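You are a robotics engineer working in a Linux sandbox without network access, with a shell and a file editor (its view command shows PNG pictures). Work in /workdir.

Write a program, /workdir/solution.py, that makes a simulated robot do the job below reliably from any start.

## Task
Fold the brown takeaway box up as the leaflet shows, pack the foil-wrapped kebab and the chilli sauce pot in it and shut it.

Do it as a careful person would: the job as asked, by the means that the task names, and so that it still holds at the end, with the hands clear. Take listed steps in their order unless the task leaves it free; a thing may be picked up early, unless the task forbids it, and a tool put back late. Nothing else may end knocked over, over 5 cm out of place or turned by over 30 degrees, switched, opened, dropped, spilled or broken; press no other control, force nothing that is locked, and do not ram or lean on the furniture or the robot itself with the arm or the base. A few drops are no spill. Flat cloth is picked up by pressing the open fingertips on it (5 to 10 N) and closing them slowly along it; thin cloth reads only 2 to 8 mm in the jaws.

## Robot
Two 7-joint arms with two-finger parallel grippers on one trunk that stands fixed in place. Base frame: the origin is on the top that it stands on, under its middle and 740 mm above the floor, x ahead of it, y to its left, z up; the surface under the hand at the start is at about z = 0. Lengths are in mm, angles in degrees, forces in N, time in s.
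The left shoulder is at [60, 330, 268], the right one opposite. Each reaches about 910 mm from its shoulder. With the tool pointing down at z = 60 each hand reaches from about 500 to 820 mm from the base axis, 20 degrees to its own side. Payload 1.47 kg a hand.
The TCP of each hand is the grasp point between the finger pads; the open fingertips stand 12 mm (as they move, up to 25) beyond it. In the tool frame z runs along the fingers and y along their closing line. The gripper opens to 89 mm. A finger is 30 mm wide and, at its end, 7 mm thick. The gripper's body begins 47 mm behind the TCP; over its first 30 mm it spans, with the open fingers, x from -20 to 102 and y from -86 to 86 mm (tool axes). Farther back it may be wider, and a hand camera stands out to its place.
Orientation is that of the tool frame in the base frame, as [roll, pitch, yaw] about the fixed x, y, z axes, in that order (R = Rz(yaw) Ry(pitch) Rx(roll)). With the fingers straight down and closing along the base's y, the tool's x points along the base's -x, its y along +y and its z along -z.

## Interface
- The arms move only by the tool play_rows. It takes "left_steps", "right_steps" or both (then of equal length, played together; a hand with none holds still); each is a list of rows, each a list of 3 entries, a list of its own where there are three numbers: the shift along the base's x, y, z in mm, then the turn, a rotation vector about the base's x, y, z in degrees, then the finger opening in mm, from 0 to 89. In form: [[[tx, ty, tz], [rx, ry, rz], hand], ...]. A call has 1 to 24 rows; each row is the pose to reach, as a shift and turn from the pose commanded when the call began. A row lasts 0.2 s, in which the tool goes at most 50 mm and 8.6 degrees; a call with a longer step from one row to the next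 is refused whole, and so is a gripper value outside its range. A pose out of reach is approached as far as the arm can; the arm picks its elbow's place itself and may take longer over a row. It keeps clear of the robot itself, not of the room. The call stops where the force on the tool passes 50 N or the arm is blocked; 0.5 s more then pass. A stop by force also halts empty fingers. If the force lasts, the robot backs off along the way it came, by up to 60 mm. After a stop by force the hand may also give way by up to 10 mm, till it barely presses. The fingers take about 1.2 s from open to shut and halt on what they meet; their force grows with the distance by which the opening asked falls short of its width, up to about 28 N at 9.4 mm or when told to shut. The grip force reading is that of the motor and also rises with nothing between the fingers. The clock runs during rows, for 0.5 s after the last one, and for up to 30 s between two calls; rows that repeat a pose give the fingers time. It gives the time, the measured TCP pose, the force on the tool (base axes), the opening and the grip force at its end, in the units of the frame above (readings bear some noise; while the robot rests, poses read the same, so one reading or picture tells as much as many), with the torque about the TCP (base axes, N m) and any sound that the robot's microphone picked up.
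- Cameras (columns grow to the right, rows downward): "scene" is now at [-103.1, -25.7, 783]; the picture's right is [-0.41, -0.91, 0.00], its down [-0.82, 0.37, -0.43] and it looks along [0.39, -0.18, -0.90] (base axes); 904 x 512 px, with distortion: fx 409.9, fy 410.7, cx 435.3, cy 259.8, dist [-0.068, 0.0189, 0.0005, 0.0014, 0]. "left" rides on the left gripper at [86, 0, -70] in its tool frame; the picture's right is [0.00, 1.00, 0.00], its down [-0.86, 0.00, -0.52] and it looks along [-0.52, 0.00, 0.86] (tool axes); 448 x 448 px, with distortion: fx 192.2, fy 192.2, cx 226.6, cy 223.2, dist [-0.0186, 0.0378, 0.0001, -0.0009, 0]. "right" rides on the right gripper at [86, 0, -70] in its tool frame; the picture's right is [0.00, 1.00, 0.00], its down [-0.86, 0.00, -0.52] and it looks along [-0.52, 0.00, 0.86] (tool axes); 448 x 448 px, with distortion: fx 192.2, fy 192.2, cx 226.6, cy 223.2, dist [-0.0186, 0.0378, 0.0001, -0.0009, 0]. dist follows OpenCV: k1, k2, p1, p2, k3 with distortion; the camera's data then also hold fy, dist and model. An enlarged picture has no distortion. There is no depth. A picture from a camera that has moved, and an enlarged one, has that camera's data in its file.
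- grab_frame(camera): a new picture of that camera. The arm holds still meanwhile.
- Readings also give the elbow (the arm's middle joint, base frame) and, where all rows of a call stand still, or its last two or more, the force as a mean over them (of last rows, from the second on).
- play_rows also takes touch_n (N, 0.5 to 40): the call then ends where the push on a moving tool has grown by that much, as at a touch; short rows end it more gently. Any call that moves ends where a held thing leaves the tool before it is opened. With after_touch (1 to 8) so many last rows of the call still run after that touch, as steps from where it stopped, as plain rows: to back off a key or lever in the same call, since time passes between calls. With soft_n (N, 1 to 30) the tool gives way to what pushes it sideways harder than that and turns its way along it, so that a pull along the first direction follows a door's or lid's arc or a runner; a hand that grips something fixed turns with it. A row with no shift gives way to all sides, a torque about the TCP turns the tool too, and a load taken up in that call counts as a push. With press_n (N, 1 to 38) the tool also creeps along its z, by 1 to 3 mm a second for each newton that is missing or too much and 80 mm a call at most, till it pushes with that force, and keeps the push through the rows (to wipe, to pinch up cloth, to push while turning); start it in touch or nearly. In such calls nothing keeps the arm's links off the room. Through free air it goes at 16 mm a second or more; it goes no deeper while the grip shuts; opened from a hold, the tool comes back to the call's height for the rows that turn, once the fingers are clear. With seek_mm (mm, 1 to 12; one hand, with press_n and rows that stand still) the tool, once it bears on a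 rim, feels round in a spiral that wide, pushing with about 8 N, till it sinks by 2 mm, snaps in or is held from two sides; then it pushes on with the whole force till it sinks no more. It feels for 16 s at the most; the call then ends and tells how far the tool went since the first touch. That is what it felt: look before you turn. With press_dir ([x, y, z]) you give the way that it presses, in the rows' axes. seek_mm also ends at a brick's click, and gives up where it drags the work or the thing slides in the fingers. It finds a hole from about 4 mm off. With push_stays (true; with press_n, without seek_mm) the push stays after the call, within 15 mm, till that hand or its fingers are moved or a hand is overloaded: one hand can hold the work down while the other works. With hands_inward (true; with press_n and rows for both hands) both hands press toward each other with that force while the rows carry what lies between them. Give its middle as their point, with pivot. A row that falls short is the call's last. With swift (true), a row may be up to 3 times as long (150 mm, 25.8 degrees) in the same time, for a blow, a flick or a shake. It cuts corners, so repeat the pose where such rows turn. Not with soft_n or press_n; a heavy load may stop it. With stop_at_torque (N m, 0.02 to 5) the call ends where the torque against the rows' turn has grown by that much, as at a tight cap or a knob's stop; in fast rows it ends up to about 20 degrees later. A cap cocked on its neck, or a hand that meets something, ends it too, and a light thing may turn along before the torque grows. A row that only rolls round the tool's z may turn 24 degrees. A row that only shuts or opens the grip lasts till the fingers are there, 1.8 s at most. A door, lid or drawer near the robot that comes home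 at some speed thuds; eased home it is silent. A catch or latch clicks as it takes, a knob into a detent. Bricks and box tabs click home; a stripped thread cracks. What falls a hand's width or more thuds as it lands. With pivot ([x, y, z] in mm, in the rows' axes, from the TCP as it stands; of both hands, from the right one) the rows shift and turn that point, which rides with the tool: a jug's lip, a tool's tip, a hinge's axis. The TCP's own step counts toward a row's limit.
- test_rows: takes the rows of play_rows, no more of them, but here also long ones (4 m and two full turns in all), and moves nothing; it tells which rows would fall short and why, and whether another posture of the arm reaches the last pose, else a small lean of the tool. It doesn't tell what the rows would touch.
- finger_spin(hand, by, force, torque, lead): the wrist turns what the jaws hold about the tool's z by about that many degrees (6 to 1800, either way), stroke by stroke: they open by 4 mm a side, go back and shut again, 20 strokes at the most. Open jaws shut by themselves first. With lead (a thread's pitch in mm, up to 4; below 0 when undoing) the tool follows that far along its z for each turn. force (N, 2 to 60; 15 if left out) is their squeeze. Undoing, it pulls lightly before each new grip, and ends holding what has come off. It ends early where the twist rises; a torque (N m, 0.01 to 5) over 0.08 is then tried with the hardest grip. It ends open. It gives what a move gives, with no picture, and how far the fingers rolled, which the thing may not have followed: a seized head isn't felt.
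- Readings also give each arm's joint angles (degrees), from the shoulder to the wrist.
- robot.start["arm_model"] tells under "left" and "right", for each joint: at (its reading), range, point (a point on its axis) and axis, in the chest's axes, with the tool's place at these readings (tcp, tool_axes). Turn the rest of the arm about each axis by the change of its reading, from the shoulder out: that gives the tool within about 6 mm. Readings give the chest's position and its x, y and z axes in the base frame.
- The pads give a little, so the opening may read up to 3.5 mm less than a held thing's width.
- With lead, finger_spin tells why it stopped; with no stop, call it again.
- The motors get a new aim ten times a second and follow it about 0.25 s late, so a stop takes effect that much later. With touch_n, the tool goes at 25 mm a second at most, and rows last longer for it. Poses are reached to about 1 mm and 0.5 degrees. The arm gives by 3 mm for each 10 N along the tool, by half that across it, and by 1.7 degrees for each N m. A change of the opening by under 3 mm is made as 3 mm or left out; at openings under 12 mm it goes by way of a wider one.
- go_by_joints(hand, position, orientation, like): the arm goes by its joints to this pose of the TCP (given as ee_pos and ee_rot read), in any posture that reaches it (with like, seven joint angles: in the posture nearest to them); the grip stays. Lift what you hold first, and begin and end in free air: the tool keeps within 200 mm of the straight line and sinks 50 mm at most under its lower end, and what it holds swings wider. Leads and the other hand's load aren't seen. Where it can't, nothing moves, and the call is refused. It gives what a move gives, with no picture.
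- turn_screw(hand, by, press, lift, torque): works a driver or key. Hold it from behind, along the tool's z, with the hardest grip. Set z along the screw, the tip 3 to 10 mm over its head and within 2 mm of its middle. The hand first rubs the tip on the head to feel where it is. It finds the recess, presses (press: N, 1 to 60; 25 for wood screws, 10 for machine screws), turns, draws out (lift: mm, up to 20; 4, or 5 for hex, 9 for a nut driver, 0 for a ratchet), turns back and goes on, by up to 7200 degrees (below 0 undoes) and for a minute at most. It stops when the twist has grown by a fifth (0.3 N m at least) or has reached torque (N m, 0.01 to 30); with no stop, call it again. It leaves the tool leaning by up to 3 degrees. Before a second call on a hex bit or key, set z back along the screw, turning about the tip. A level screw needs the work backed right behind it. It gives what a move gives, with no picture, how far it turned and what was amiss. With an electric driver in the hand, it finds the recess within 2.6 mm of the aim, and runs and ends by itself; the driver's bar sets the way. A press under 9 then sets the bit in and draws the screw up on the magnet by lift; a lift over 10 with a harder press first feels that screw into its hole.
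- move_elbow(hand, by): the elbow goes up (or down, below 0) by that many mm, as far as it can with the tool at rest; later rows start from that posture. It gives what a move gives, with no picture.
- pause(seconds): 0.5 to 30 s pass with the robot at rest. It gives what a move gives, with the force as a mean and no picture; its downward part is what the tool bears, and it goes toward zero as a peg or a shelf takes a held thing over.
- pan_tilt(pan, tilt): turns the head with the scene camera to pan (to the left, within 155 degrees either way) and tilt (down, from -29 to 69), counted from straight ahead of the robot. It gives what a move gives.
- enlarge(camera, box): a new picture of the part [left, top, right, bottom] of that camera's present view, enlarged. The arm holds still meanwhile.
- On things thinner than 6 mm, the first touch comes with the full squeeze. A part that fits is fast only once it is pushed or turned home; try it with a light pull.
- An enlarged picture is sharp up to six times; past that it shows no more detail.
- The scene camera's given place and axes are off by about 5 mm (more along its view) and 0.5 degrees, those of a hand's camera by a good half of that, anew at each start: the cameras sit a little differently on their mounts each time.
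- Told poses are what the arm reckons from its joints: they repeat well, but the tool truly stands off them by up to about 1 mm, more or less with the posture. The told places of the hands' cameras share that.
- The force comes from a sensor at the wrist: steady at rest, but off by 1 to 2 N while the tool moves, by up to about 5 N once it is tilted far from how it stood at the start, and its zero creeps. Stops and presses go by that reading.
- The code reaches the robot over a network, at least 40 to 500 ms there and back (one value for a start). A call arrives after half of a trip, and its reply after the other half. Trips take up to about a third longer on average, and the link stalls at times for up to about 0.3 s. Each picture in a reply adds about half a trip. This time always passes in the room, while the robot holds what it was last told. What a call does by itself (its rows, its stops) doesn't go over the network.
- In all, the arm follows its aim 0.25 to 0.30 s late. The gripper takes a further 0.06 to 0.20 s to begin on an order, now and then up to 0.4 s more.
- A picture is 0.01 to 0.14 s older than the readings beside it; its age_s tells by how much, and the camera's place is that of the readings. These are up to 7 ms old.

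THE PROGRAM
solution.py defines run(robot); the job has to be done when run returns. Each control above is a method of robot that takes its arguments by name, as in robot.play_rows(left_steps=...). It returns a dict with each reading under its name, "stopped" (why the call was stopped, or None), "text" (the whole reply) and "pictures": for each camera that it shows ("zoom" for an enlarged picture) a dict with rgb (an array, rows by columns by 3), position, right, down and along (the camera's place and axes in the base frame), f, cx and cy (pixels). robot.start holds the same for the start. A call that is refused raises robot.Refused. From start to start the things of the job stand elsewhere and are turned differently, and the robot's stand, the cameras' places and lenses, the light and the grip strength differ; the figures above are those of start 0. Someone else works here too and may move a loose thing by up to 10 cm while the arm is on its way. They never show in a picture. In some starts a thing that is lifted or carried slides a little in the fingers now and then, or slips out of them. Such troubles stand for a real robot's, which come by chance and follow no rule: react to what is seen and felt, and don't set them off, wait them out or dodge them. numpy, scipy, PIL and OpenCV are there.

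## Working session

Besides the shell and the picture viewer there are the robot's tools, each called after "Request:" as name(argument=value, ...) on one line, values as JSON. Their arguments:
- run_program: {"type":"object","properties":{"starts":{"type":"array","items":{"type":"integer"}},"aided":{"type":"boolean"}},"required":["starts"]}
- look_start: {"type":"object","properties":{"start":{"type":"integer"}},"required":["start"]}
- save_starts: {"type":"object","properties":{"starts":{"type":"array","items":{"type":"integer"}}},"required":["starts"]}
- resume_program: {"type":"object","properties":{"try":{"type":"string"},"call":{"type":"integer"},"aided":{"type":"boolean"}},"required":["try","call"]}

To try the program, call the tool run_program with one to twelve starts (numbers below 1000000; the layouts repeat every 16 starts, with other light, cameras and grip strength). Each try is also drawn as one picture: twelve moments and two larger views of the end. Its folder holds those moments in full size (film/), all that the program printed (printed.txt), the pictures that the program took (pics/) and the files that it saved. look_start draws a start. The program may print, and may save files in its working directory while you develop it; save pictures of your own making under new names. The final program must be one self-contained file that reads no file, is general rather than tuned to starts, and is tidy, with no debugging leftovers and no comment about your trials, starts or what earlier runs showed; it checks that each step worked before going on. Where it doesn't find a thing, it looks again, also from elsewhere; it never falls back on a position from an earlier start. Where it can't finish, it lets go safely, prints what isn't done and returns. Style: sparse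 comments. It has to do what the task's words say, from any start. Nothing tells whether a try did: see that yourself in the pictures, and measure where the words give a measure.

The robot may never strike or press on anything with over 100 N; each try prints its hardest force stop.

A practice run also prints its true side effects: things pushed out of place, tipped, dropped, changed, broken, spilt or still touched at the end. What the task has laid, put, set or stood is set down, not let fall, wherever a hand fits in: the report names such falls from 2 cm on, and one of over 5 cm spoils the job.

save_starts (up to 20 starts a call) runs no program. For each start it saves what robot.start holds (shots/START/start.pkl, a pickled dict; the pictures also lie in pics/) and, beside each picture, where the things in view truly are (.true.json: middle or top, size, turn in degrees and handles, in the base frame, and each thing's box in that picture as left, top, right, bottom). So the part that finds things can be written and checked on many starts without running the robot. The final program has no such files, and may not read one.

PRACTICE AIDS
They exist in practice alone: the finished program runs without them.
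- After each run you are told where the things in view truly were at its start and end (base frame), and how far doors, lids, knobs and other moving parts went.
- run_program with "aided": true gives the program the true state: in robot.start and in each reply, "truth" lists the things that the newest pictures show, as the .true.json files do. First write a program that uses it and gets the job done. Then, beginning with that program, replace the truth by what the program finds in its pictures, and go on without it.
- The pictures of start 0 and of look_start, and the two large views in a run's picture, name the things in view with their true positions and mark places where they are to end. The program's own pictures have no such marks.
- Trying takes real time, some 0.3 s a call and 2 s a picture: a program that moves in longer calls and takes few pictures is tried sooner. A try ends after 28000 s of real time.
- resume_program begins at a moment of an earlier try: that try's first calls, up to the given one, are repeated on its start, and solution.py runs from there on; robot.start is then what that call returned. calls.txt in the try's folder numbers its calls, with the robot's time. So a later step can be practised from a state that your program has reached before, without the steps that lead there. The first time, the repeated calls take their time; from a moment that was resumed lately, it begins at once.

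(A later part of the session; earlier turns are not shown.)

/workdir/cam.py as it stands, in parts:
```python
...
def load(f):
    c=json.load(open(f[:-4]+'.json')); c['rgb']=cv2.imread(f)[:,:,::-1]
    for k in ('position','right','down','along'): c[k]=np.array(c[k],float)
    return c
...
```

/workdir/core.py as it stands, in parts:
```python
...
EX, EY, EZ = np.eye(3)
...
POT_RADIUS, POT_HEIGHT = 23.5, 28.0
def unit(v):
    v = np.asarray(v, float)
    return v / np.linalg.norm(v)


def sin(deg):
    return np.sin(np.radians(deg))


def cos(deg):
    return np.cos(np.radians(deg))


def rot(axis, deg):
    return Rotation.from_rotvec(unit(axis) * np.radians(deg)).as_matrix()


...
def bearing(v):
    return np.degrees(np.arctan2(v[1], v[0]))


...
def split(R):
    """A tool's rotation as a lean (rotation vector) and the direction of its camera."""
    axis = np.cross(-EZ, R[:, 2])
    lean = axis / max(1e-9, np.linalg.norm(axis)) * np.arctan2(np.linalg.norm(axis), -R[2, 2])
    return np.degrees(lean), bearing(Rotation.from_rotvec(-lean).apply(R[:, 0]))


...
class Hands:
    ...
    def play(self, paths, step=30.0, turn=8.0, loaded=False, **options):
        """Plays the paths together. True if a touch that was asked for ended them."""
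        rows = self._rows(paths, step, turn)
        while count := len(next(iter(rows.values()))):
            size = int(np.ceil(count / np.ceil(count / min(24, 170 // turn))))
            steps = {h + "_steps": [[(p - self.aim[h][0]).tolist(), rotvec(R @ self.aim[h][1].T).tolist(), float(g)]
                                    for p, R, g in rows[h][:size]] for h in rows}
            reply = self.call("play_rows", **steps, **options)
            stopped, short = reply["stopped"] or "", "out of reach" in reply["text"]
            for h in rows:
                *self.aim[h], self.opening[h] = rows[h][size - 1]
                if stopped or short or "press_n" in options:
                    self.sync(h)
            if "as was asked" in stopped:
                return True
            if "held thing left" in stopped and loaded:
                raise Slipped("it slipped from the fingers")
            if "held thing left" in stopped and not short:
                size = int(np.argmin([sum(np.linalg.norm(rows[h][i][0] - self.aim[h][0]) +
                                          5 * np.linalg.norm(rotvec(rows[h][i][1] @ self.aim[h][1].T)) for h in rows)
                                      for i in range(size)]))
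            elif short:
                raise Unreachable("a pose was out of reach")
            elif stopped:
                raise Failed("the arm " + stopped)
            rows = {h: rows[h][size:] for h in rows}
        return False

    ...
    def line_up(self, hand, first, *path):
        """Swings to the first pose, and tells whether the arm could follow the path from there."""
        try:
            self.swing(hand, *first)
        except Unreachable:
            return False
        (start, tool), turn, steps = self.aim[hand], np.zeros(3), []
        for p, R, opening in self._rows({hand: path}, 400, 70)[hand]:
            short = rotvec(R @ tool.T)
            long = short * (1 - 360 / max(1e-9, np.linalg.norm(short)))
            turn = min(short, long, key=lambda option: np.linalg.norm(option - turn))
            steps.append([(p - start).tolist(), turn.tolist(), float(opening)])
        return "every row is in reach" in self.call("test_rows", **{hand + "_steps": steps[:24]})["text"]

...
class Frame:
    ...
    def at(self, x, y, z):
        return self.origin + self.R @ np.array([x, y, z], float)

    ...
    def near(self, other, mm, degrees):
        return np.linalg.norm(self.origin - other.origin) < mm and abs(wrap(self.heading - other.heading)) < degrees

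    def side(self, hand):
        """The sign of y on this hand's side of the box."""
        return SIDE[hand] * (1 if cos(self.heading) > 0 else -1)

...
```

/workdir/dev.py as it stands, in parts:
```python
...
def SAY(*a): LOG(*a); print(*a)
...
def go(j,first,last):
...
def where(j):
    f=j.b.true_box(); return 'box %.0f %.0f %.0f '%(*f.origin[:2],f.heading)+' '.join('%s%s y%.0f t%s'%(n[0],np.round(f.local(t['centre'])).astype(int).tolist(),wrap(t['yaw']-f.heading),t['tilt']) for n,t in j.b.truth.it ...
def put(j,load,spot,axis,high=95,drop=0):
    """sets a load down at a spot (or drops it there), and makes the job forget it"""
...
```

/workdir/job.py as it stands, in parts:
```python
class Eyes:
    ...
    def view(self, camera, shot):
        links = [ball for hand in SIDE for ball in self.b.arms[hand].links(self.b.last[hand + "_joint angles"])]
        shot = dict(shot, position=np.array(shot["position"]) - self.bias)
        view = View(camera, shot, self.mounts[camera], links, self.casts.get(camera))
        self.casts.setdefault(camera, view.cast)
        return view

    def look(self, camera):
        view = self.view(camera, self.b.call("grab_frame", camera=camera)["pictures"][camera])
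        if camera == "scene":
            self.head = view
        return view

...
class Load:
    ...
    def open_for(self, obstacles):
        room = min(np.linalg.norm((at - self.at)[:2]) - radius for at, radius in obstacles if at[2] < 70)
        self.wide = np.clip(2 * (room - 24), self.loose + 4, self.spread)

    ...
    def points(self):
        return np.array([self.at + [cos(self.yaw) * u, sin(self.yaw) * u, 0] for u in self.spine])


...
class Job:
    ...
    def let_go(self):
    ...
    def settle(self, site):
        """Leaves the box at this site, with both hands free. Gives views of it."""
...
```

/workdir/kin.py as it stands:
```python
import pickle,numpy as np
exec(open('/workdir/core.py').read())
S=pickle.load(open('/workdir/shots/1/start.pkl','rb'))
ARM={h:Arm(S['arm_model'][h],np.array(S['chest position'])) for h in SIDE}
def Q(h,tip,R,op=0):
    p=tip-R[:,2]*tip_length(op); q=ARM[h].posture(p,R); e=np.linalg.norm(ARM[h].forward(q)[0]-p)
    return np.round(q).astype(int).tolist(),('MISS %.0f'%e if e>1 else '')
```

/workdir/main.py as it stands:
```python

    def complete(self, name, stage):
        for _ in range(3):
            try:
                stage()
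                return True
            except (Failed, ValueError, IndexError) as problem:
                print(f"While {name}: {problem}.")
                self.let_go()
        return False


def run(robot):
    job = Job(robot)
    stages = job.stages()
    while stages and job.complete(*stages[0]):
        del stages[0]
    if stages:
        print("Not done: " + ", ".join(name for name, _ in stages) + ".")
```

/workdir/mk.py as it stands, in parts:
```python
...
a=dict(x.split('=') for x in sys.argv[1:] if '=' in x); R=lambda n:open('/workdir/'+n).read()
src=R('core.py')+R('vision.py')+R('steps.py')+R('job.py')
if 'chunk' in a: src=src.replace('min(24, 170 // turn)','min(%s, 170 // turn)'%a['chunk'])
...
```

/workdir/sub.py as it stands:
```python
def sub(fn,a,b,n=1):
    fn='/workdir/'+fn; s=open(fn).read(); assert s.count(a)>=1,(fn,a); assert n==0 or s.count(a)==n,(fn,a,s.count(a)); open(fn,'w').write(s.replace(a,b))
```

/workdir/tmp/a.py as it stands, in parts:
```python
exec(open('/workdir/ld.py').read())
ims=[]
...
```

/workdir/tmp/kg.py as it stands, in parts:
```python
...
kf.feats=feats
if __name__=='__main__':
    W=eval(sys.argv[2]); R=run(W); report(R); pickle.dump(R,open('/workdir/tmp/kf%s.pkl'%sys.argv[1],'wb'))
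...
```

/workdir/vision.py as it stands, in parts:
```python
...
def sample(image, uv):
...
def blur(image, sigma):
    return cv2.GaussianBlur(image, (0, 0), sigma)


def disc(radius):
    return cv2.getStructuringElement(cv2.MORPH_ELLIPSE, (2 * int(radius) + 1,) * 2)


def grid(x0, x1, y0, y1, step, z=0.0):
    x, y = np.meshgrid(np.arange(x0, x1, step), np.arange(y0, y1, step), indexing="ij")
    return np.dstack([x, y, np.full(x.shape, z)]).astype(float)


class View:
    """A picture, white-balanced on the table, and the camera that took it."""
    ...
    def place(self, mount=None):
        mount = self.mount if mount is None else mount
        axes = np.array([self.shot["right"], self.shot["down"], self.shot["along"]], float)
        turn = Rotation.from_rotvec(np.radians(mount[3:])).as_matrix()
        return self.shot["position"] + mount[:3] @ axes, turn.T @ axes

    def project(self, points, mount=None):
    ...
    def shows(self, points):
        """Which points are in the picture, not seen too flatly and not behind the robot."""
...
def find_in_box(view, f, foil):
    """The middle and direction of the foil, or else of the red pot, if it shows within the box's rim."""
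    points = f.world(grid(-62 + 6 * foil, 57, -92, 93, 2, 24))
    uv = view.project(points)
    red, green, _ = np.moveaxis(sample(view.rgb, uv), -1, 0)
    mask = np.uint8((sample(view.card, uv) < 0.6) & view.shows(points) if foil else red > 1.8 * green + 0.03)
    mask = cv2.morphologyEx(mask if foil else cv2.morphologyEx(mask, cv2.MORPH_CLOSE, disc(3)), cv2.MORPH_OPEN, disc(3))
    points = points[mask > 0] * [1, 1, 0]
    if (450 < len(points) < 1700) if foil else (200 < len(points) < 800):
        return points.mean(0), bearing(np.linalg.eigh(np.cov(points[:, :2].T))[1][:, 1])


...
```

```bash
cd /workdir && python3 - <<'E'
from sub import sub
sub('vision.py',"""        return points.mean(0), bearing(np.linalg.eigh(np.cov(points[:, :2].T))[1][:, 1])
""","""        shade = f.R[:, 0] * 3 * foil
        return points.mean(0) - shade, bearing(np.linalg.eigh(np.cov(points[:, :2].T))[1][:, 1])
""")
sub('job.py',"self.loose + 4, self.spread)","self.loose + 2, self.spread)")
E
cat > tmp/x.py <<'E'
k=j.kebab; j.stage=9; j.settle(j.home)
t=j.box.side('right')
for name,loc,axis,drop in (('in',(17,0),90,30),('rim',(22,t*85),90,62),('across',(55,0),30,62)):
    f=j.box; SAY('---',name); k.regrips=0; k.fell=False
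    try: put(j,k,f.at(*loc,0),f.heading+axis,100,drop)
    except Failed as e: SAY('put failed',e,where(j)); j.let_go()
    k.fell=drop>0
    ok=go(j,9,10)
    if not ok: break
E
./mk.py run=069_start17 begin=9 exp=tmp/x.py at=205 watch=l stop=520
```

```text
resume at call 205
```

Request:
resume_program(try="069_start17", call=205, aided=true)

```text
start 17: the program ran to its end; ended at 898 s after 316 calls; force stops 0; side effects: none; picture: runs/083_start17/film.png
truly, at the start (base frame, mm): brown takeaway box middle [207.0, 136.0, 1.0], turned 91.0 degrees; foil-wrapped kebab middle [280.0, -190.0, 15.0], turned 116.0 degrees; brown takeaway box inside top [203.0, 136.0, 2.0], turned 91.0 degrees; chilli sauce pot middle [213.0, 473.0, 14.0], turned -95.0 degrees; pickle pot middle [85.0, 490.0, 14.0], turned 90.0 degrees; brown takeaway box left front ear middle [302.0, 12.0, 1.0], turned to -0.0 degrees (shut 90.0, open 0.0); brown takeaway box front wall middle [300.0, 139.0, 1.0], turned to 0.0 degrees (shut 90.0, open 0.0); garlic sauce pot middle [285.0, 490.0, 14.0], turned 90.0 degrees; brown takeaway box left outer wall middle [210.0, 6.0, 1.0], turned to 0.0 degrees (shut 90.0, open 0.0); brown takeaway box left wall top middle [211.0, -27.0, 1.0], turned to 0.0 degrees (shut 90.0, open 0.0); brown takeaway box left inner wall middle [212.0, -59.0, 1.0], turned to 0.0 degrees (shut 90.0, open 0.0)
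truly, at the end (base frame, mm): brown takeaway box middle [288.0, 3.0, 1.0], turned -88.0 degrees; foil-wrapped kebab middle [266.0, -21.0, 17.0], turned 92.0 degrees; brown takeaway box inside top [292.0, 3.0, 2.0], turned -88.0 degrees; chilli sauce pot middle [213.0, 473.0, 14.0], turned -95.0 degrees; brown takeaway box tuck flap middle [351.0, 5.0, 213.0], turned to 0.7 degrees (shut 90.0, open 0.0); brown takeaway box lid middle [351.0, 5.0, 123.0], turned to 0.2 degrees (shut 90.0, open 0.0); brown takeaway box right lid wing middle [355.0, -110.0, 126.0], turned to 0.1 degrees (shut 90.0, open 0.0); brown takeaway box left lid wing middle [347.0, 120.0, 126.0], turned to 1.3 degrees (shut 90.0, open 0.0); brown takeaway box right wall top middle [291.0, -96.0, 61.0], turned to 87.8 degrees (shut 90.0, open 0.0); brown takeaway box left wall top middle [284.0, 101.0, 61.0], turned to 88.8 degrees (shut 90.0, open 0.0); brown takeaway box front wall middle [224.0, 0.0, 31.0], turned to 89.1 degrees (shut 90.0, open 0.0); brown takeaway box right inner wall middle [291.0, -93.0, 32.0], turned to 91.8 degrees (shut 90.0, open 0.0); brown takeaway box right outer wall middle [291.0, -98.0, 31.0], turned to 89.6 degrees (shut 90.0, open 0.0); brown takeaway box right front ear middle [256.0, -97.0, 30.0], turned to 89.6 degrees (shut 90.0, open 0.0); brown takeaway box back wall middle [351.0, 5.0, 31.0], turned to 89.9 degrees (shut 90.0, open 0.0); brown takeaway box left inner wall middle [284.0, 98.0, 32.0], turned to 90.5 degrees (shut 90.0, open 0.0)
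truly, parts that move: brown takeaway box left front ear turns from 90 (shut) to 0 (open) degrees: -0 at the start, -0 to 89.6 on the way, 89.6 at the end; brown takeaway box front wall turns from 90 (shut) to 0 (open) degrees: 0 at the start, 0 to 91.3 on the way, 89.1 at the end; brown takeaway box left outer wall turns from 90 (shut) to 0 (open) degrees: 0 at the start, 0 to 89.6 on the way, 89.6 at the end; brown takeaway box left wall top turns from 90 (shut) to 0 (open) degrees: 0 at the start, 0 to 88.8 on the way, 88.8 at the end; brown takeaway box left inner wall turns from 90 (shut) to 0 (open) degrees: 0 at the start, 0 to 90.6 on the way, 90.5 at the end; brown takeaway box back wall turns from 90 (shut) to 0 (open) degrees: 89.5 at the start, 89.5 to 89.9 on the way, 89.9 at the end; brown takeaway box lid turns from 90 (shut) to 0 (open) degrees: 1 at the start, -0.1 to 1 on the way, 0.2 at the end; brown takeaway box right front ear turns from 90 (shut) to 0 (open) degrees: 89.6 at the start, 89.6 to 89.6 on the way, 89.6 at the end
--- in
put #231 box 300 3 -180 f[17, 5, 17] y-90 t0 c[87, -470, 14] y85 t0
== 9 #253 t562 box 300 3 -180 f[18, 1, 17] y-90 t0 c[87, -470, 14] y85 t0
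--- rim
 #270 inbox [ 8. 47.] kebab [15.2 -6.4] 19
 #270 spot kebab [15.2 -6.4] 19
put #270 box 300 3 -180 f[24, 40, 44] y-90 t32 c[84, -470, 14] y85 t0
 #273 inbox [ 9. 48.] kebab [13.9 -7.5] 18
 #286 inbox [27. 55.] kebab [ -3.4 -14.6] 2
 #286 spot kebab [ -3.4 -14.6] 2
!! 9 #333 the kebab could not be picked up @ pick back=90? front=89? Lbackear=90? Lfrontear=90 Linner=91 Louter=90 Lwalltop=89 Rbackear=90? Rfrontear=90? Rinner=92 Router=90 Rwalltop=88
!! 9 #401 the kebab could not be picked up @ pick back=90? front=89? Lbackear=90? Lfrontear=90 Linner=91 Louter=90 Lwalltop=89 Rbackear=90? Rfrontear=90? Rinner=92 Router=90 Rwalltop=88
== 9 #404 t748 box 292 3 -179 f[23, 23, 17] y-90 t0 c[70, -471, 14] y84 t0
--- across
put failed the kebab could not be picked up box 289 3 -178 f[23, 22, 17] y-90 t0 c[62, -472, 14] y83 t0
~~~~~~~~~^^^^^^
  File "solution.py", line 1364, in retire
    rest(self.b, hand)
    ~~~~^^^^^^^^^^^^^^
  File "solution.py", line 678, in rest
    b.swing(hand, tip, down(0), twist=0)
    ~~~~~~~^^^^^^^^^^^^^^^^^^^^^^^^^^^^^
  File "solution.py", line 253, in swing
    reply = self.call("go_by_joints", hand=hand, position=p.tolist(), like=q.tolist(),
                      orientation=Rotation.from_matrix(R).as_euler("xyz", degrees=True).tolist())
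  File "solution.py", line 1694, in call
    if s.n>=STOP: raise SystemError('stop')
                  ^^^^^^^^^^^^^^^^^^^^^^^^^
SystemError: stop
```

```bash
cd /workdir && cat > tmp/x.py <<'E'
k=j.pot; j.stage=10; j.settle(j.home)
t=j.box.side('left')
for name,loc,axis,drop in (('gap',(-33,t*30),0,45),('on kebab',(5,0),0,70),('beside',(0,t*150),0,70),('rim',(-20,t*92),0,68)):
    f=j.box; SAY('---',name); k.regrips=0; k.fell=False
    try: put(j,k,f.at(*loc,0),f.heading+axis,100,drop)
    except Failed as e: SAY('put failed',e,where(j)); j.let_go()
    k.fell=drop>0
    ok=go(j,10,11)
    if not ok: break
E
./mk.py run=069_start17 begin=10 exp=tmp/x.py at=0 watch=l stop=520
```

```text
resume at call 234
```

```bash
cd /workdir && ./mk.py run=069_start17 begin=10 exp=tmp/x.py at=234 watch=l stop=520
```

```text
resume at call 234
```

Request:
resume_program(try="069_start17", call=234, aided=true)

```text
start 17: the program ran to its end; ended at 890 s after 287 calls; force stops 0; side effects: tk box front is still touched; chilli sauce pot was let fall 5 cm into its place; picture: runs/084_start17/film.png
truly, at the start (base frame, mm): brown takeaway box middle [207.0, 136.0, 1.0], turned 91.0 degrees; foil-wrapped kebab middle [280.0, -190.0, 15.0], turned 116.0 degrees; brown takeaway box inside top [203.0, 136.0, 2.0], turned 91.0 degrees; chilli sauce pot middle [213.0, 473.0, 14.0], turned -95.0 degrees; pickle pot middle [85.0, 490.0, 14.0], turned 90.0 degrees; brown takeaway box left front ear middle [302.0, 12.0, 1.0], turned to -0.0 degrees (shut 90.0, open 0.0); brown takeaway box front wall middle [300.0, 139.0, 1.0], turned to 0.0 degrees (shut 90.0, open 0.0); garlic sauce pot middle [285.0, 490.0, 14.0], turned 90.0 degrees; brown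 takeaway box left outer wall middle [210.0, 6.0, 1.0], turned to 0.0 degrees (shut 90.0, open 0.0); brown takeaway box left wall top middle [211.0, -27.0, 1.0], turned to 0.0 degrees (shut 90.0, open 0.0); brown takeaway box left inner wall middle [212.0, -59.0, 1.0], turned to 0.0 degrees (shut 90.0, open 0.0)
truly, at the end (base frame, mm): brown takeaway box middle [300.0, 3.0, 1.0], turned -90.0 degrees; foil-wrapped kebab middle [267.0, 7.0, 17.0], turned -90.0 degrees; brown takeaway box inside top [304.0, 3.0, 2.0], turned -90.0 degrees; chilli sauce pot middle [345.0, 5.0, 24.0], turned 92.0 degrees; brown takeaway box left wall top middle [300.0, 102.0, 61.0], turned to 88.7 degrees (shut 90.0, open 0.0); brown takeaway box left inner wall middle [300.0, 99.0, 32.0], turned to 90.6 degrees (shut 90.0, open 0.0); brown takeaway box front wall middle [237.0, 3.0, 31.0], turned to 90.0 degrees (shut 90.0, open 0.0); brown takeaway box left outer wall middle [300.0, 104.0, 31.0], turned to 89.6 degrees (shut 90.0, open 0.0); brown takeaway box back wall middle [364.0, 3.0, 31.0], turned to 89.3 degrees (shut 90.0, open 0.0); brown takeaway box left lid wing middle [366.0, 118.0, 126.0], turned to 1.1 degrees (shut 90.0, open 0.0); brown takeaway box lid middle [366.0, 3.0, 123.0], turned to -1.0 degrees (shut 90.0, open 0.0); brown takeaway box right front ear middle [265.0, -95.0, 30.0], turned to 89.6 degrees (shut 90.0, open 0.0); brown takeaway box right inner wall middle [300.0, -93.0, 32.0], turned to 91.9 degrees (shut 90.0, open 0.0); brown takeaway box right wall top middle [300.0, -96.0, 61.0], turned to 87.5 degrees (shut 90.0, open 0.0); brown takeaway box tuck flap middle [343.0, 3.0, 194.0], turned to 72.8 degrees (shut 90.0, open 0.0); brown takeaway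 box right outer wall middle [300.0, -98.0, 31.0], turned to 89.6 degrees (shut 90.0, open 0.0)
truly, parts that move: brown takeaway box left front ear turns from 90 (shut) to 0 (open) degrees: -0 at the start, -0 to 89.6 on the way, 89.6 at the end; brown takeaway box front wall turns from 90 (shut) to 0 (open) degrees: 0 at the start, 0 to 90.1 on the way, 90 at the end; brown takeaway box left outer wall turns from 90 (shut) to 0 (open) degrees: 0 at the start, 0 to 89.6 on the way, 89.6 at the end; brown takeaway box left wall top turns from 90 (shut) to 0 (open) degrees: 0 at the start, 0 to 88.7 on the way, 88.7 at the end; brown takeaway box left inner wall turns from 90 (shut) to 0 (open) degrees: 0 at the start, 0 to 90.6 on the way, 90.6 at the end; brown takeaway box back wall turns from 90 (shut) to 0 (open) degrees: 89.5 at the start, 87.2 to 89.5 on the way, 89.3 at the end; brown takeaway box lid turns from 90 (shut) to 0 (open) degrees: 1 at the start, -6.8 to 1 on the way, -1 at the end; brown takeaway box right front ear turns from 90 (shut) to 0 (open) degrees: 89.6 at the start, 89.6 to 89.6 on the way, 89.6 at the end
--- gap
put #255 box 300 3 -180 f[17, -4, 17] y90 t0 c[-34, -27, 16] y-78 t0
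== 10 #277 t609 box 300 3 -180 f[17, -4, 17] y90 t0 c[-30, -1, 16] y-78 t0
--- on kebab
put #294 box 300 3 -180 f[17, -4, 17] y90 t0 c[-44, -1, 24] y-88 t80
!! 10 #329 the chilli sauce pot was not found @ find back=89? front=90? Lbackear=90? Lfrontear=90? Linner=91 Louter=90 Lwalltop=89 Rbackear=90? Rfrontear=90? Rinner=92 Router=90 Rwalltop=88 tuckflap=64
 #336 loc lr 34.4 2.4 -0.0 > 1.1 0.2 -0.0 [0.99, 0.93, 1.0]
 #359 inbox [-52.  -2.] chilli [-12.8   1. ] 
 #359 spot chilli [-12.8   1. ] 
!! 10 #392 the chilli sauce pot was not found @ find back=89? front=90? Lbackear=90? Lfrontear=90? Linner=91 Louter=90 Lwalltop=89 Rbackear=90? Rfrontear=90? Rinner=92 Router=90 Rwalltop=88 tuckflap=68
 #399 loc lr 43.5 0.5 0.1 > 0.7 -0.2 0.0 [0.25, 0.93, 0.99]
== 10 #416 t769 box 301 2 -180 f[31, -4, 17] y92 t0 c[-45, -2, 24] y-88 t80
--- beside
 #422 inbox [-51.  -3.] chilli [-11.8   0.8] 
 #422 spot chilli [-11.8   0.8] 
put failed the chilli sauce pot was not found box 343 2 -180 f[32, -4, 17] y91 t0 c[-45, -2, 23] y-88 t80
 #455 loc lr 42.9 -0.4 -0.3 > 0.7 -0.0 0.1 [0.27, 0.92, 0.99]
!! 10 #504 the chilli sauce pot was not found @ find back=89? front=90? Lbackear=90? Lfrontear=90? Linner=91 Louter=90 Lwalltop=89 Rbackear=90? Rfrontear=90? Rinner=92 Router=90 Rwalltop=88 tuckflap=73
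 #511 loc lr 39.2 -2.5 -0.2 > 0.9 0.1 -0.0 [0.26, 0.92, 0.98]
617, in pack
    inside = self.in_box(self.settle(site)[0], load)
                         ~~~~~~~~~~~^^^^^^
  File "solution.py", line 1592, in settle
    self.place(hand, site)
    ~~~~~~~~~~^^^^^^^^^^^^
  File "solution.py", line 1548, in place
    self.carry([site])
    ~~~~~~~~~~^^^^^^^^
  File "solution.py", line 1489, in carry
    self.locate(OTHER[hand])
    ~~~~~~~~~~~^^^^^^^^^^^^^
  File "solution.py", line 1746, in locate
    g=s.b.true_box(); bad=not s.box.near(g,4,1.5) or len(LAST['share'])>1
                                                         ~~~~^^^^^^^^^
KeyError: 'share'
```

```bash
cd /workdir && grep -il "slipped" runs/*/printed.txt | while read f; do echo "$f: $(grep -i -c slipped $f) $(grep -i slipped $f | head -3 | cut -c1-110 | tr '\n' '|')"; done; ls runs | wc -l
```

```text
runs/062_start4/printed.txt: 2 The chilli sauce pot slipped from the fingers.|The chilli sauce pot slipped from the fingers.|
runs/063_start4/printed.txt: 1 The chilli sauce pot slipped from the fingers.|
runs/065_start4/printed.txt: 1 The chilli sauce pot slipped from the fingers.|
runs/072_start55/printed.txt: 1 The chilli sauce pot slipped from the fingers.|
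runs/072_start56/printed.txt: 2 The kebab slipped from the fingers.|The chilli sauce pot slipped from the fingers.|
132
```

View /workdir/runs/084_start17/film.png

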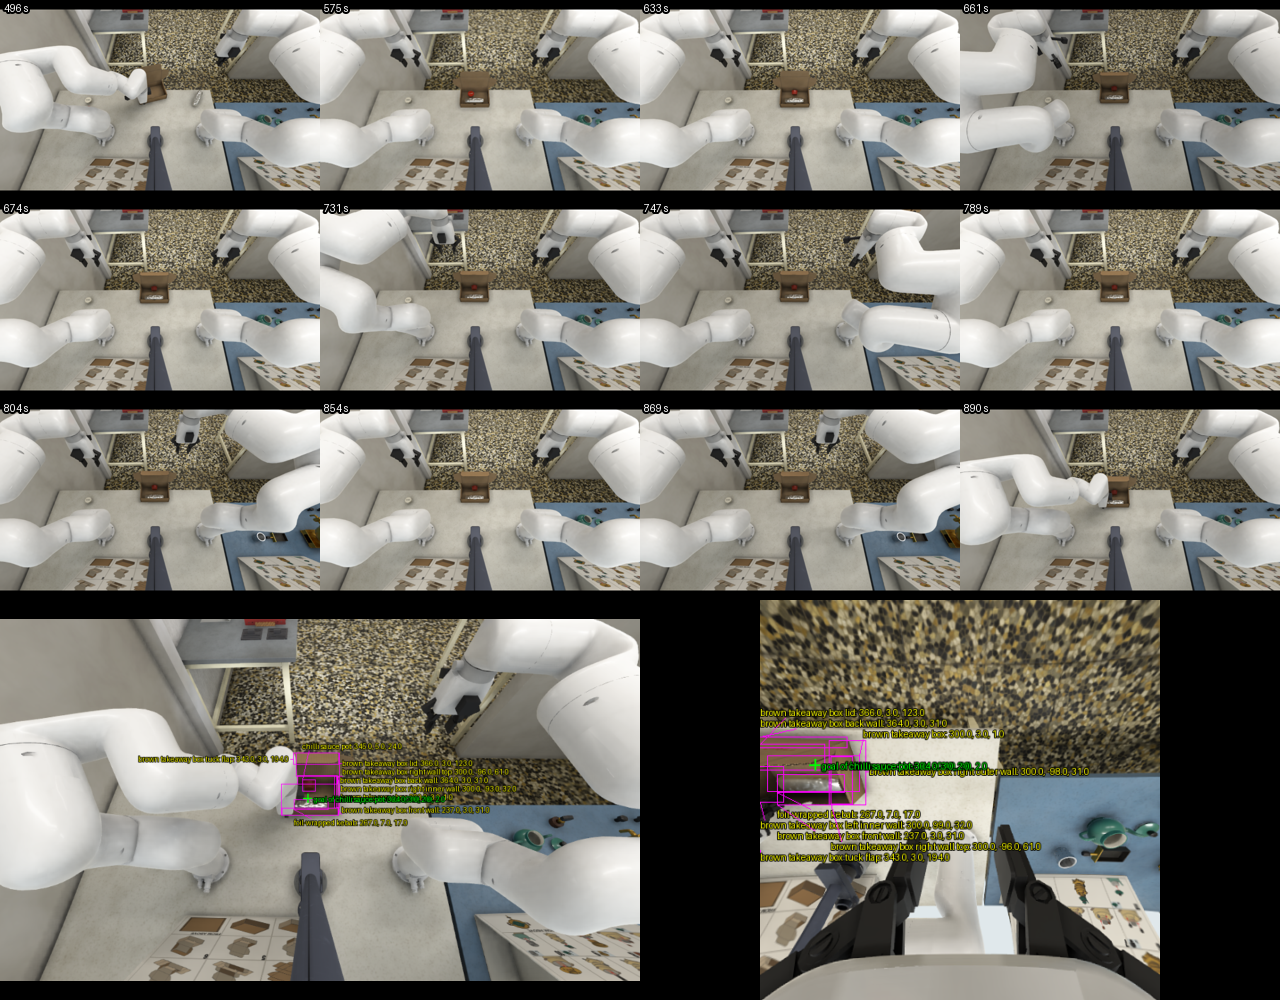

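```bash
cd /workdir && for r in 072_start55 072_start56 065_start4; do echo == $r; grep -n -i -B3 "held thing left" runs/$r/calls.txt | cut -c1-200 | tail -16; done; head -3 runs/072_start55/calls.txt | cut -c1-200
```

```text
== 072_start55
== 072_start56
== 065_start4
1 1.3 s pan_tilt
2 4.0 s go_by_joints
3 7.2 s go_by_joints
```

```bash
cd /workdir && for r in 072_start55 072_start56; do echo == $r; cat runs/$r/printed.txt | cut -c1-150; awk '{print $1,$2,$4}' runs/$r/calls.txt | sed -n '200,300p' | sed 's/play_rows/p/; s/go_by_joints/J/; s/grab_frame/G/; s/enlarge/Z/; s/test_rows/t/; s/pause/_/' | awk '{printf "%s:%d%s ", $1,$2,$3}'; echo; done; ls runs/072_start55 runs/072_start55/pics | head -20
```

```text
== 072_start55
The chilli sauce pot slipped from the fingers.
200:475p 201:477p 202:478J 203:478t 204:481p 205:482_ 206:482G 207:485p 208:487p 209:489p 210:493p 211:497p 212:501p 213:505p 214:506p 215:507p 216:508p 217:510p 218:512J 219:512Z 220:513G 221:513G 222:513G 223:513Z 224:513G 225:514G 226:514Z 227:514G 228:514G 229:516p 230:518J 231:520p 232:521p 233:524p 234:527p 235:527Z 236:527G 237:529p 238:531p 239:534J 240:534Z 241:534G 242:534G 243:536p 244:539J 245:539t 246:541p 247:542_ 248:542G 249:546p 250:548J 251:548G 252:548G 253:548G 254:555p 255:558J 256:558t 257:560p 258:561_ 259:561G 260:564p 261:566p 262:569p 263:572p 264:576p 265:579p 266:581p 267:582p 268:584p 269:586J 270:586Z 271:586G 272:586G 273:587Z 274:587G 275:587G 276:592p 277:595J 278:595t 279:597p 280:598_ 281:598G 282:600p 283:602p 284:604p 285:608p 286:612p 287:616p 288:617p 289:620J 290:620G 291:620G 292:620G 293:620Z 294:621G 295:621G 296:624p 297:627J 298:627t 299:629p 300:631_ 
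== 072_start56
The kebab slipped from the fingers.
While lifting the front wall: the fingers missed the front wall.
The chilli sauce pot slipped from the fingers.
200:493p 201:494p 202:497p 203:501p 204:502p 205:505p 206:506p 207:508p 208:509p 209:511J 210:511Z 211:512G 212:513p 213:516J 214:518p 215:520p 216:522p 217:524p 218:526p 219:530J 220:532p 221:532Z 222:532G 223:534p 224:536J 225:537p 226:540p 227:543p 228:547p 229:550p 230:552p 231:553p 232:556p 233:560p 234:561p 235:564p 236:566p 237:567p 238:568p 239:571J 240:572Z 241:572G 242:573p 243:573Z 244:573G 245:575p 246:578p 247:580J 248:581Z 249:581G 250:581G 251:584p 252:586J 253:586t 254:588p 255:589_ 256:589G 257:592p 258:594p 259:596p 260:600p 261:604p 262:608p 263:612p 264:613p 265:614p 266:616p 267:618p 268:620J 269:620Z 270:620G 271:620G 272:621Z 273:621G 274:621G 275:625p 276:626J 277:627t 278:629p 279:630_ 280:630G 281:631p 282:634p 283:636p 284:640p 285:641p 286:642p 287:644p 288:646J 289:646G 290:646G 291:646G 292:646Z 293:647G 294:647G 295:647Z 296:647G 297:647G 298:648Z 299:648G 300:648G 
runs/072_start55:
calls.txt
film
film.png
pics
printed.txt
solution.py

runs/072_start55/pics:
000_left.json
000_left.png
000_right.json
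000_right.png
000_scene.json
000_scene.png
005_scene.json
005_scene.png
006_zoom.json
006_zoom.png
007_left.json
```

```bash
cd /workdir && cat ld.py | head -30; ls runs | grep -E "^06[2-6]"; python3 - <<'E'
import glob,json,cv2,numpy as np,os
for r in ['062_start4','063_start4','065_start4','066_start4','084_start17']:
    fs=sorted(glob.glob('runs/%s/pics/*.png'%r))
    print(r,len(fs),[os.path.basename(f)[:-4] for f in fs][-14:])
E
ls runs/066_start4/pics | head -8; cat runs/066_start4/printed.txt | cut -c1-160 | tail
```

```text
import pickle,sys,glob
exec(open('/workdir/kin.py').read())
for n in ('vision','steps','job'): exec(open(f'/workdir/{n}.py').read())
def shots(run): return pickle.load(open(f'/workdir/runs/{run}/shots.pkl','rb'))
def V(d):
    sh=dict(d['shot']); sh['rgb']=cv2.imdecode(sh['rgb'],1)
    return View(d['camera'],sh,d['mount'].copy(),d['links'],d['cast'])
def save(name,ims,cols=3,h=448):
    ims=[np.clip(i,0,255).astype(np.uint8) for i in ims]; ims=[np.dstack([i]*3) if i.ndim==2 else i for i in ims]
    ims=[cv2.resize(i,(int(i.shape[1]*h/i.shape[0]),h),interpolation=cv2.INTER_AREA) for i in ims]
    rows=[np.hstack(ims[i:i+cols]) for i in range(0,len(ims),cols)]; w=max(r.shape[1] for r in rows)
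    cv2.imwrite('/workdir/tmp/'+name+'.png',np.vstack([np.pad(r,((0,0),(0,w-r.shape[1]),(0,0))) for r in rows])[...,::-1])
def fixfolds(fo):
    fo=dict(fo)
    for t in(-1,1):
        if ('ears',t) in fo: fo['front ear',t]=fo['back ear',t]=fo.pop(('ears',t))
    return fo
def groups(run):
    G=[]
    for d in shots(run):
        d['folds']=fixfolds(d['folds'])
        if d['camera']=='scene' and 'dist' not in d['shot']: G.append([d])
        elif G and d['camera']!='scene' and d['n']==G[-1][-1]['n']+1: G[-1].append(d)
    return G
062_start13
062_start14
062_start4
062_start8
063_start4
064_start4
065_start4
066_start4
062_start4 132 ['512_left', '513_right', '519_right', '523_scene', '524_left', '525_right', '533_right', '537_scene', '538_left', '539_right', '547_right', '551_scene', '552_left', '553_right']
063_start4 82 ['526_left', '527_right', '533_right', '542_scene', '543_left', '544_right', '550_right', '559_scene', '560_left', '561_right', '567_right', '576_scene', '577_left', '578_right']
065_start4 33 ['349_zoom', '350_right', '366_zoom', '367_left', '371_zoom', '372_left', '373_right', '378_zoom', '379_right', '391_zoom', '392_right', '409_zoom', '410_left', '411_right']
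066_start4 14 ['311_scene', '312_scene', '313_left', '314_right', '315_zoom', '316_left', '317_right', '323_left', '337_zoom', '338_left', '339_right', '340_zoom', '341_left', '342_right']
084_start17 126 ['546_right', '547_scene', '550_right', '551_scene', '553_zoom', '554_left', '555_right', '556_scene', '557_zoom', '558_left', '559_right', '560_zoom', '561_left', '562_right']
311_scene.json
311_scene.png
312_scene.json
312_scene.png
313_left.json
313_left.png
314_right.json
314_right.png
293 {'name': 'chilli sauce pot', 'centre': [330.0, 0.0, 23.0], 'size': [47.0, 47.0, 28.0], 'yaw': -87.0, 'tilt': 80, 'foot_top_z': [-11.0, 58.0]}
```

```bash
cd /workdir && python3 - <<'E'
import glob,json,cv2,numpy as np,os
def crop(f):
    im=cv2.imread(f); b,g,r=cv2.split(im.astype(float))
    m=cv2.blur(((r>1.8*g+10)&(r>50)).astype(float),(15,15))
    if 'zoom' not in f and 'scene' not in f: m[330:]=0
    y,x=np.unravel_index(m.argmax(),m.shape); s=70 if 'zoom' in f else 50
    im=np.pad(im,((s,s),(s,s),(0,0)))[y:y+2*s,x:x+2*s]
    im=cv2.resize(im,(200,200),interpolation=cv2.INTER_CUBIC); cv2.putText(im,f.split('/')[1][:3]+' '+os.path.basename(f)[:-4],(2,12),0,.45,(0,255,255)); return im
fs=['runs/066_start4/pics/%s.png'%n for n in ('315_zoom','323_left','337_zoom')]
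fs+=['runs/063_start4/pics/%s.png'%n for n in ('533_right','550_right')]+['runs/062_start4/pics/%s.png'%n for n in ('519_right',)]
a=sorted(glob.glob('runs/084_start17/pics/*.png'))
print([os.path.basename(f)[:-4] for f in a if 'zoom' in f or 'left' in f][:40])
h=[f for f in a if 'left' in f]; z=[f for f in a if 'zoom' in f]
fs+=[f for f in a if os.path.basename(f)[:3] in('243','265','281','295','296','297','298','301','302','303','304','305','306')and 'scene' not in f and 'right' not in f]
ims=[crop(f) for f in fs[:12]]; ims+=[np.zeros_like(ims[0])]*(-len(ims)%6)
cv2.imwrite('tmp/pp.png',np.vstack([np.hstack(ims[i:i+6]) for i in range(0,len(ims),6)]))
E
```

```text
['279_zoom', '280_left', '287_left', '299_left', '301_zoom', '302_left', '309_left', '321_zoom', '322_left', '329_left', '339_left', '341_zoom', '342_left', '349_left', '356_left', '360_left', '364_left', '376_zoom', '377_left', '380_zoom', '381_left', '383_zoom', '384_left', '392_zoom', '397_zoom', '398_left', '405_left', '420_left', '424_left', '428_left', '440_zoom', '441_left', '444_zoom', '445_left', '447_zoom', '448_left', '456_zoom', '461_zoom', '462_left', '469_left']
```

View /workdir/tmp/pp.png

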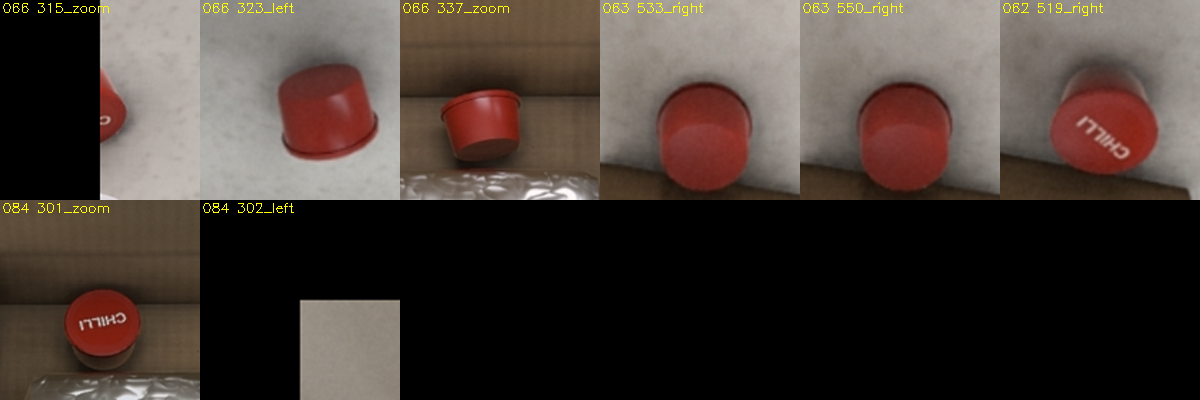

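```bash
cd /workdir && mkdir -p bak12 && cp core.py vision.py steps.py job.py main.py dev.py bak12/ && sed -n 1,112p vision.py | grep -v "^$"; sed -n 1,48p core.py | grep -n "^def \|^[A-Z]"
```

```text
EAR = [(3, 0), (57, 0), (57, 33), (42.5, 58.5), (7, 58.5), (3, 55)]
WING = [(2, 0), (6, 12), (16, 26), (31, 39), (52, 50), (75, 51.5), (101, 51.5), (119, 0)]
TUCK_FLAP = [(0, -89), (38, -88), (50, -81), (55, -70), (55, 70), (50, 81), (38, 88), (0, 89)]
INNER_WALL = [(0, -61), (58.5, -58), (58.5, 58), (0, 61)]
def panels(folds):
    """The corners of each panel in the box's frame, given the angles of its creases."""
    def across(side, angle):
        return np.array([side * cos(angle), 0, sin(angle)])
    def along(t, angle):
        return np.array([0, t * cos(angle), sin(angle)])
    def sheet(origin, u, v, outline):
        return origin + np.array(outline, float) @ np.array([u, v])
    def strip(length, half):
        return [(0, -half), (length, -half), (length, half), (0, half)]
    def flap(origin, side, angle, t, fold, outline):
        return sheet(origin, across(side, angle), t * EY * cos(fold) + across(side, angle + 90) * sin(fold), outline)
    front, back = folds.get("front", 0), folds.get("back", 0)
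    lid = back + folds.get("lid", 0)
    front_foot, back_foot = np.array([HALF_X, 0, 1]), np.array([-HALF_X, 0, 1])
    hinge = back_foot + WALL * across(-1, back)
    parts = {"base": sheet(back_foot, EX, EY, strip(2 * HALF_X, HALF_Y)),
             "front": sheet(front_foot, across(1, front), EY, strip(WALL - 0.5, 98.5)),
             "back": sheet(back_foot, across(-1, back), EY, strip(WALL, 98.5)),
             "lid": sheet(hinge, across(-1, lid), EY, strip(LID, 93)),
             "tuck": sheet(hinge + LID * across(-1, lid), across(-1, lid + folds.get("tuck", 0)), EY, TUCK_FLAP)}
    for t in (-1, 1):
        parts["front ear", t] = flap(front_foot + t * 98.5 * EY, 1, front, t, folds.get(("front ear", t), 0), EAR)
        parts["back ear", t] = flap(back_foot + t * 98.5 * EY, -1, back, t, folds.get(("back ear", t), 0), EAR)
        parts["wing", t] = flap(hinge + t * 93 * EY, -1, lid, t, folds.get(("wing", t), 0), WING)
        side, foot = folds.get(("side", t), 0), np.array([0, t * HALF_Y, 1])
        parts["side", t] = sheet(foot, along(t, side), EX, strip(WALL + 0.5, 64))
        top, rolled = foot + (WALL + 0.5) * along(t, side), folds.get(("inner", t), 0)
        parts["top", t] = sheet(top, along(t, side + rolled), EX, strip(4.5, 61))
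        parts["inner", t] = sheet(top + 4.5 * along(t, side + rolled), along(t, side + 2 * rolled), EX, INNER_WALL)
    return parts
def settled(folds):
    """The panels whose places the folds tell exactly: those that lie flat or are locked."""
    ends = [t for t in (-1, 1) if folds.get(("side", t), 0) % 90 == 0]
    names = ["base", *product(("side", "top", "inner"), ends)]
    if not folds.get("back"):
        names += ["back", "lid", "tuck"] + [(name, t) for name in ("back ear", "wing") for t in (-1, 1)]
    if not folds.get("front"):
        names += ["front", ("front ear", -1), ("front ear", 1)]
    elif 90 in (folds.get(("side", -1)), folds.get(("side", 1))):
        names += ["front", "back"]
    return names
def sample(image, uv):
    uv = np.asarray(uv, np.float32)
    if not uv.size:
        return np.zeros(uv.shape[:-1] + image.shape[2:], image.dtype)
    rows = uv.reshape(-1, uv.shape[-2], 2) if uv.ndim > 2 else uv[None]
    values = cv2.remap(image, rows[..., 0], rows[..., 1], cv2.INTER_LINEAR, borderValue=0)
    return values.reshape(uv.shape[:-1] + image.shape[2:])
def blur(image, sigma):
    return cv2.GaussianBlur(image, (0, 0), sigma)
def disc(radius):
    return cv2.getStructuringElement(cv2.MORPH_ELLIPSE, (2 * int(radius) + 1,) * 2)
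def grid(x0, x1, y0, y1, step, z=0.0):
    x, y = np.meshgrid(np.arange(x0, x1, step), np.arange(y0, y1, step), indexing="ij")
    return np.dstack([x, y, np.full(x.shape, z)]).astype(float)
class View:
    """A picture, white-balanced on the table, and the camera that took it."""
    def __init__(self, camera, shot, mount, links, cast=None):
        self.camera, self.shot, self.mount, self.links = camera, shot, mount, links
        self.focal, self.centre = np.array([[shot["f"], shot.get("fy", shot["f"])], [shot["cx"], shot["cy"]]], float)
        self.distortion = np.array(shot.get("dist", np.zeros(5)), float)
        rgb = shot["rgb"].astype(np.float32) + 1
        if cast is None:
            seen = sample(blur(rgb, 1), self.project(grid(120, 320, -430, 430, 8))).reshape(-1, 3)
            seen = seen[(seen[:, 1] > 40) & (np.abs(seen[:, 0] - seen[:, 2]) < 0.28 * seen[:, 1])]
            white = np.median(seen[seen[:, 1] >= np.percentile(seen[:, 1], 40)], axis=0)
        else:
            seen = blur(rgb, 1)[::3, ::3].reshape(-1, 3) / cast
            off = np.ptp(seen, axis=1) / seen[:, 1] + (seen[:, 1] < 70)
            white = cast * np.percentile(seen[off <= max(0.06, np.percentile(off, 3)), 1], 65)
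        self.cast, self.rgb = white / white[1], np.float32(rgb / white)
        self.tint = self.rgb @ np.float32([1, -1.3, 0.3])
        self.card = np.clip(blur(self.tint, 1.2) / blur(self.rgb[..., 1], 1.2) / 0.105, 0, 1.3)
        clear = (blur(self.rgb.max(-1), 1.5) > np.where(self.card > 0.9, 0.14, 0.27)).astype(np.uint8)
        if camera != "scene":
            clear[int(shot["cy"] + 0.7 * shot["f"]):] = 0
        self.clear = cv2.erode(clear, disc(4), borderValue=0)
    def place(self, mount=None):
        mount = self.mount if mount is None else mount
        axes = np.array([self.shot["right"], self.shot["down"], self.shot["along"]], float)
        turn = Rotation.from_rotvec(np.radians(mount[3:])).as_matrix()
        return self.shot["position"] + mount[:3] @ axes, turn.T @ axes
    def project(self, points, mount=None):
9:EX, EY, EZ = np.eye(3)
10:SIDE = {"left": 1, "right": -1}
11:OTHER = {"left": "right", "right": "left"}
12:CARD = 1.8
13:HALF_X, HALF_Y, WALL, LID = 63.5, 100.5, 60.0, 123.5
14:POT_RADIUS, POT_HEIGHT = 23.5, 28.0
17:def unit(v):
22:def sin(deg):
26:def cos(deg):
30:def rot(axis, deg):
34:def rotvec(R):
38:def down(camera_yaw):
44:def bearing(v):
48:def wrap(deg):
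```

```bash
cd /workdir && cat >> vision.py <<'E'


def pot_rims(tilt, yaw):
    """Points on the edges of a pot that rests with its lid tilted this way. An upright wall shows no colour."""
    edges = [(POT_RADIUS, 14), (POT_RADIUS, 11)] + [(17.5, -14)] * (tilt > 0)
    points = np.array([(r * cos(a), r * sin(a), z) for r, z in edges for a in range(0, 360, 10)])
    points = points @ (rot(EZ, yaw) @ rot(EY, tilt)).T
    return points + EZ * (21.5 if tilt == 80 else 14)


def pot_pose(view, near):
    """The red pot's middle, tilt and the direction of its lid that match its outline best, if it shows near here."""
    eye, middle = view.place()[0], near + EZ * 20
    ray, ways = unit(middle - eye), np.array([(cos(a), sin(a)) for a in range(0, 360, 10)])
    sheet = np.array([unit(np.cross(ray, EZ)), unit(np.cross(ray, np.cross(ray, EZ)))])
    cells = grid(-50, 50, -50, 50, 1)[..., :2]
    red, green, _ = np.moveaxis(sample(view.rgb, view.project(middle + cells @ sheet)), -1, 0)
    mask = cv2.morphologyEx(np.uint8(red > 1.8 * green + 0.03), cv2.MORPH_OPEN, disc(2)) > 0
    if mask.sum() < 700:
        return None
    outline, options = (cells[mask] @ ways.T).max(0), []
    for tilt, yaw in [(0, 0), (180, 0), *product([80], range(0, 360, 10))]:
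        rays = near + pot_rims(tilt, yaw) - eye
        gap = outline - ((rays / (rays @ ray)[:, None]) @ sheet.T @ ways.T).max(0) * np.linalg.norm(middle - eye)
        shift = 2 * gap @ ways / len(ways)
        at = near + shift @ sheet
        options.append((np.sqrt(np.mean((gap - ways @ shift) ** 2)), at - ray * at[2] / ray[2], tilt, yaw))
    return options
E
cat > tmp/pt.py <<'E'
exec(open('/workdir/ld.py').read())
import json,os
def LV(f,cast=None):
    d=json.load(open(f[:-4]+'.json')); d=d.get('camera',d) if isinstance(d.get('camera'),dict) else d
    d['rgb']=cv2.imread(f)[...,::-1].copy(); cam='scene' if 'zoom' in f or 'scene' in f else f[:-4].split('_')[-1]
    d['position']=np.array(d['position'],float)
    return View(cam,d,np.zeros(6),[],cast)
def rep(v,near):
    o=pot_pose(v,np.array([*near[:2],0.]))
    if not o: return 'none'
    s=min(o[2:],key=lambda x:x[0]); b=min(o,key=lambda x:x[0]); opp=o[2+(s[3]//10+18)%36]
    return 'up %.1f inv %.1f side %.1f@%d opp %.1f at %s'%(o[0][0],o[1][0],s[0],s[3],opp[0],np.round(b[1][:2]-near[:2],1))
def redspot(v):
    p=grid(100,420,-520,520,3,20); r,g,_=np.moveaxis(sample(v.rgb,v.project(p)),-1,0)
    m=cv2.blur(np.float32((r>1.8*g+.03)&v.shows(p)),(11,11)); m=cv2.blur(m,(5,5)); return p[np.unravel_index(m.argmax(),m.shape)]
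if __name__=='__main__':
  for r,ns in (('066_start4',('323_left','337_zoom','340_zoom')),('063_start4',('533_right','550_right')),('062_start4',('519_right',)),('084_start17',('279_zoom','287_left','299_left','301_zoom','309_left','321_zoom','329_left','339_left','341_zoom','349_left','376_zoom','405_left'))):
    P='runs/%s/pics/'%r; sc=LV(sorted(glob.glob(P+'*scene.png'))[0])
    for n in ns:
        v=LV(P+n+'.png',sc.cast if 'zoom' in n else None); at=redspot(v); print(r[:3],n,at[:2],rep(v,at))
E
OMP_NUM_THREADS=1 python3 tmp/pt.py
```

```text
066 323_left [256. 380.] up 1.7 inv 2.2 side 1.6@210 opp 2.9 at [10.5  2.2]
066 337_zoom [340.   2.] up 1.9 inv 3.5 side 1.9@10 opp 3.5 at [-3.9  0.8]
066 340_zoom [340.   2.] up 1.9 inv 3.5 side 2.0@10 opp 3.5 at [-4.   0.9]
063 533_right [289. 149.] up 3.0 inv 1.5 side 2.0@190 opp 2.4 at [ 2.4 -5.4]
063 550_right [289. 149.] up 2.9 inv 1.4 side 2.0@190 opp 2.4 at [ 2.2 -5.3]
062 519_right [298. 149.] up 0.9 inv 3.0 side 2.8@320 opp 3.4 at [-1.2  5.3]
084 279_zoom [ 100. -520.] none
084 287_left [211. 476.] up 1.2 inv 3.3 side 3.1@190 opp 3.8 at [ 3.9 -2.5]
084 299_left [ 100. -520.] none
084 301_zoom [340.  26.] up 0.3 inv 2.0 side 1.6@0 opp 2.1 at [-3.3 -1.6]
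084 309_left [343.  26.] up 0.8 inv 2.4 side 1.9@350 opp 2.6 at [-7.2  1.5]
084 321_zoom [337.  -1.] up 0.3 inv 1.9 side 1.7@0 opp 2.1 at [-4.7 -0.9]
084 329_left [337.   2.] up 0.6 inv 2.4 side 2.0@350 opp 2.6 at [-5.8 -0.8]
084 339_left [ 100. -520.] none
084 341_zoom [352.  -1.] up 1.7 inv 3.5 side 1.9@0 opp 3.5 at [-3.  -1.1]
084 349_left [361.   2.] up 3.9 inv 2.0 side 1.3@0 opp 1.8 at [-10.4  -0.7]
084 376_zoom [385.   2.] up 1.3 inv 2.6 side 0.8@0 opp 2.7 at [-4.2 -1.3]
084 405_left [376.   2.] up 3.8 inv 1.6 side 0.6@0 opp 1.6 at [-10.4   0.4]
```

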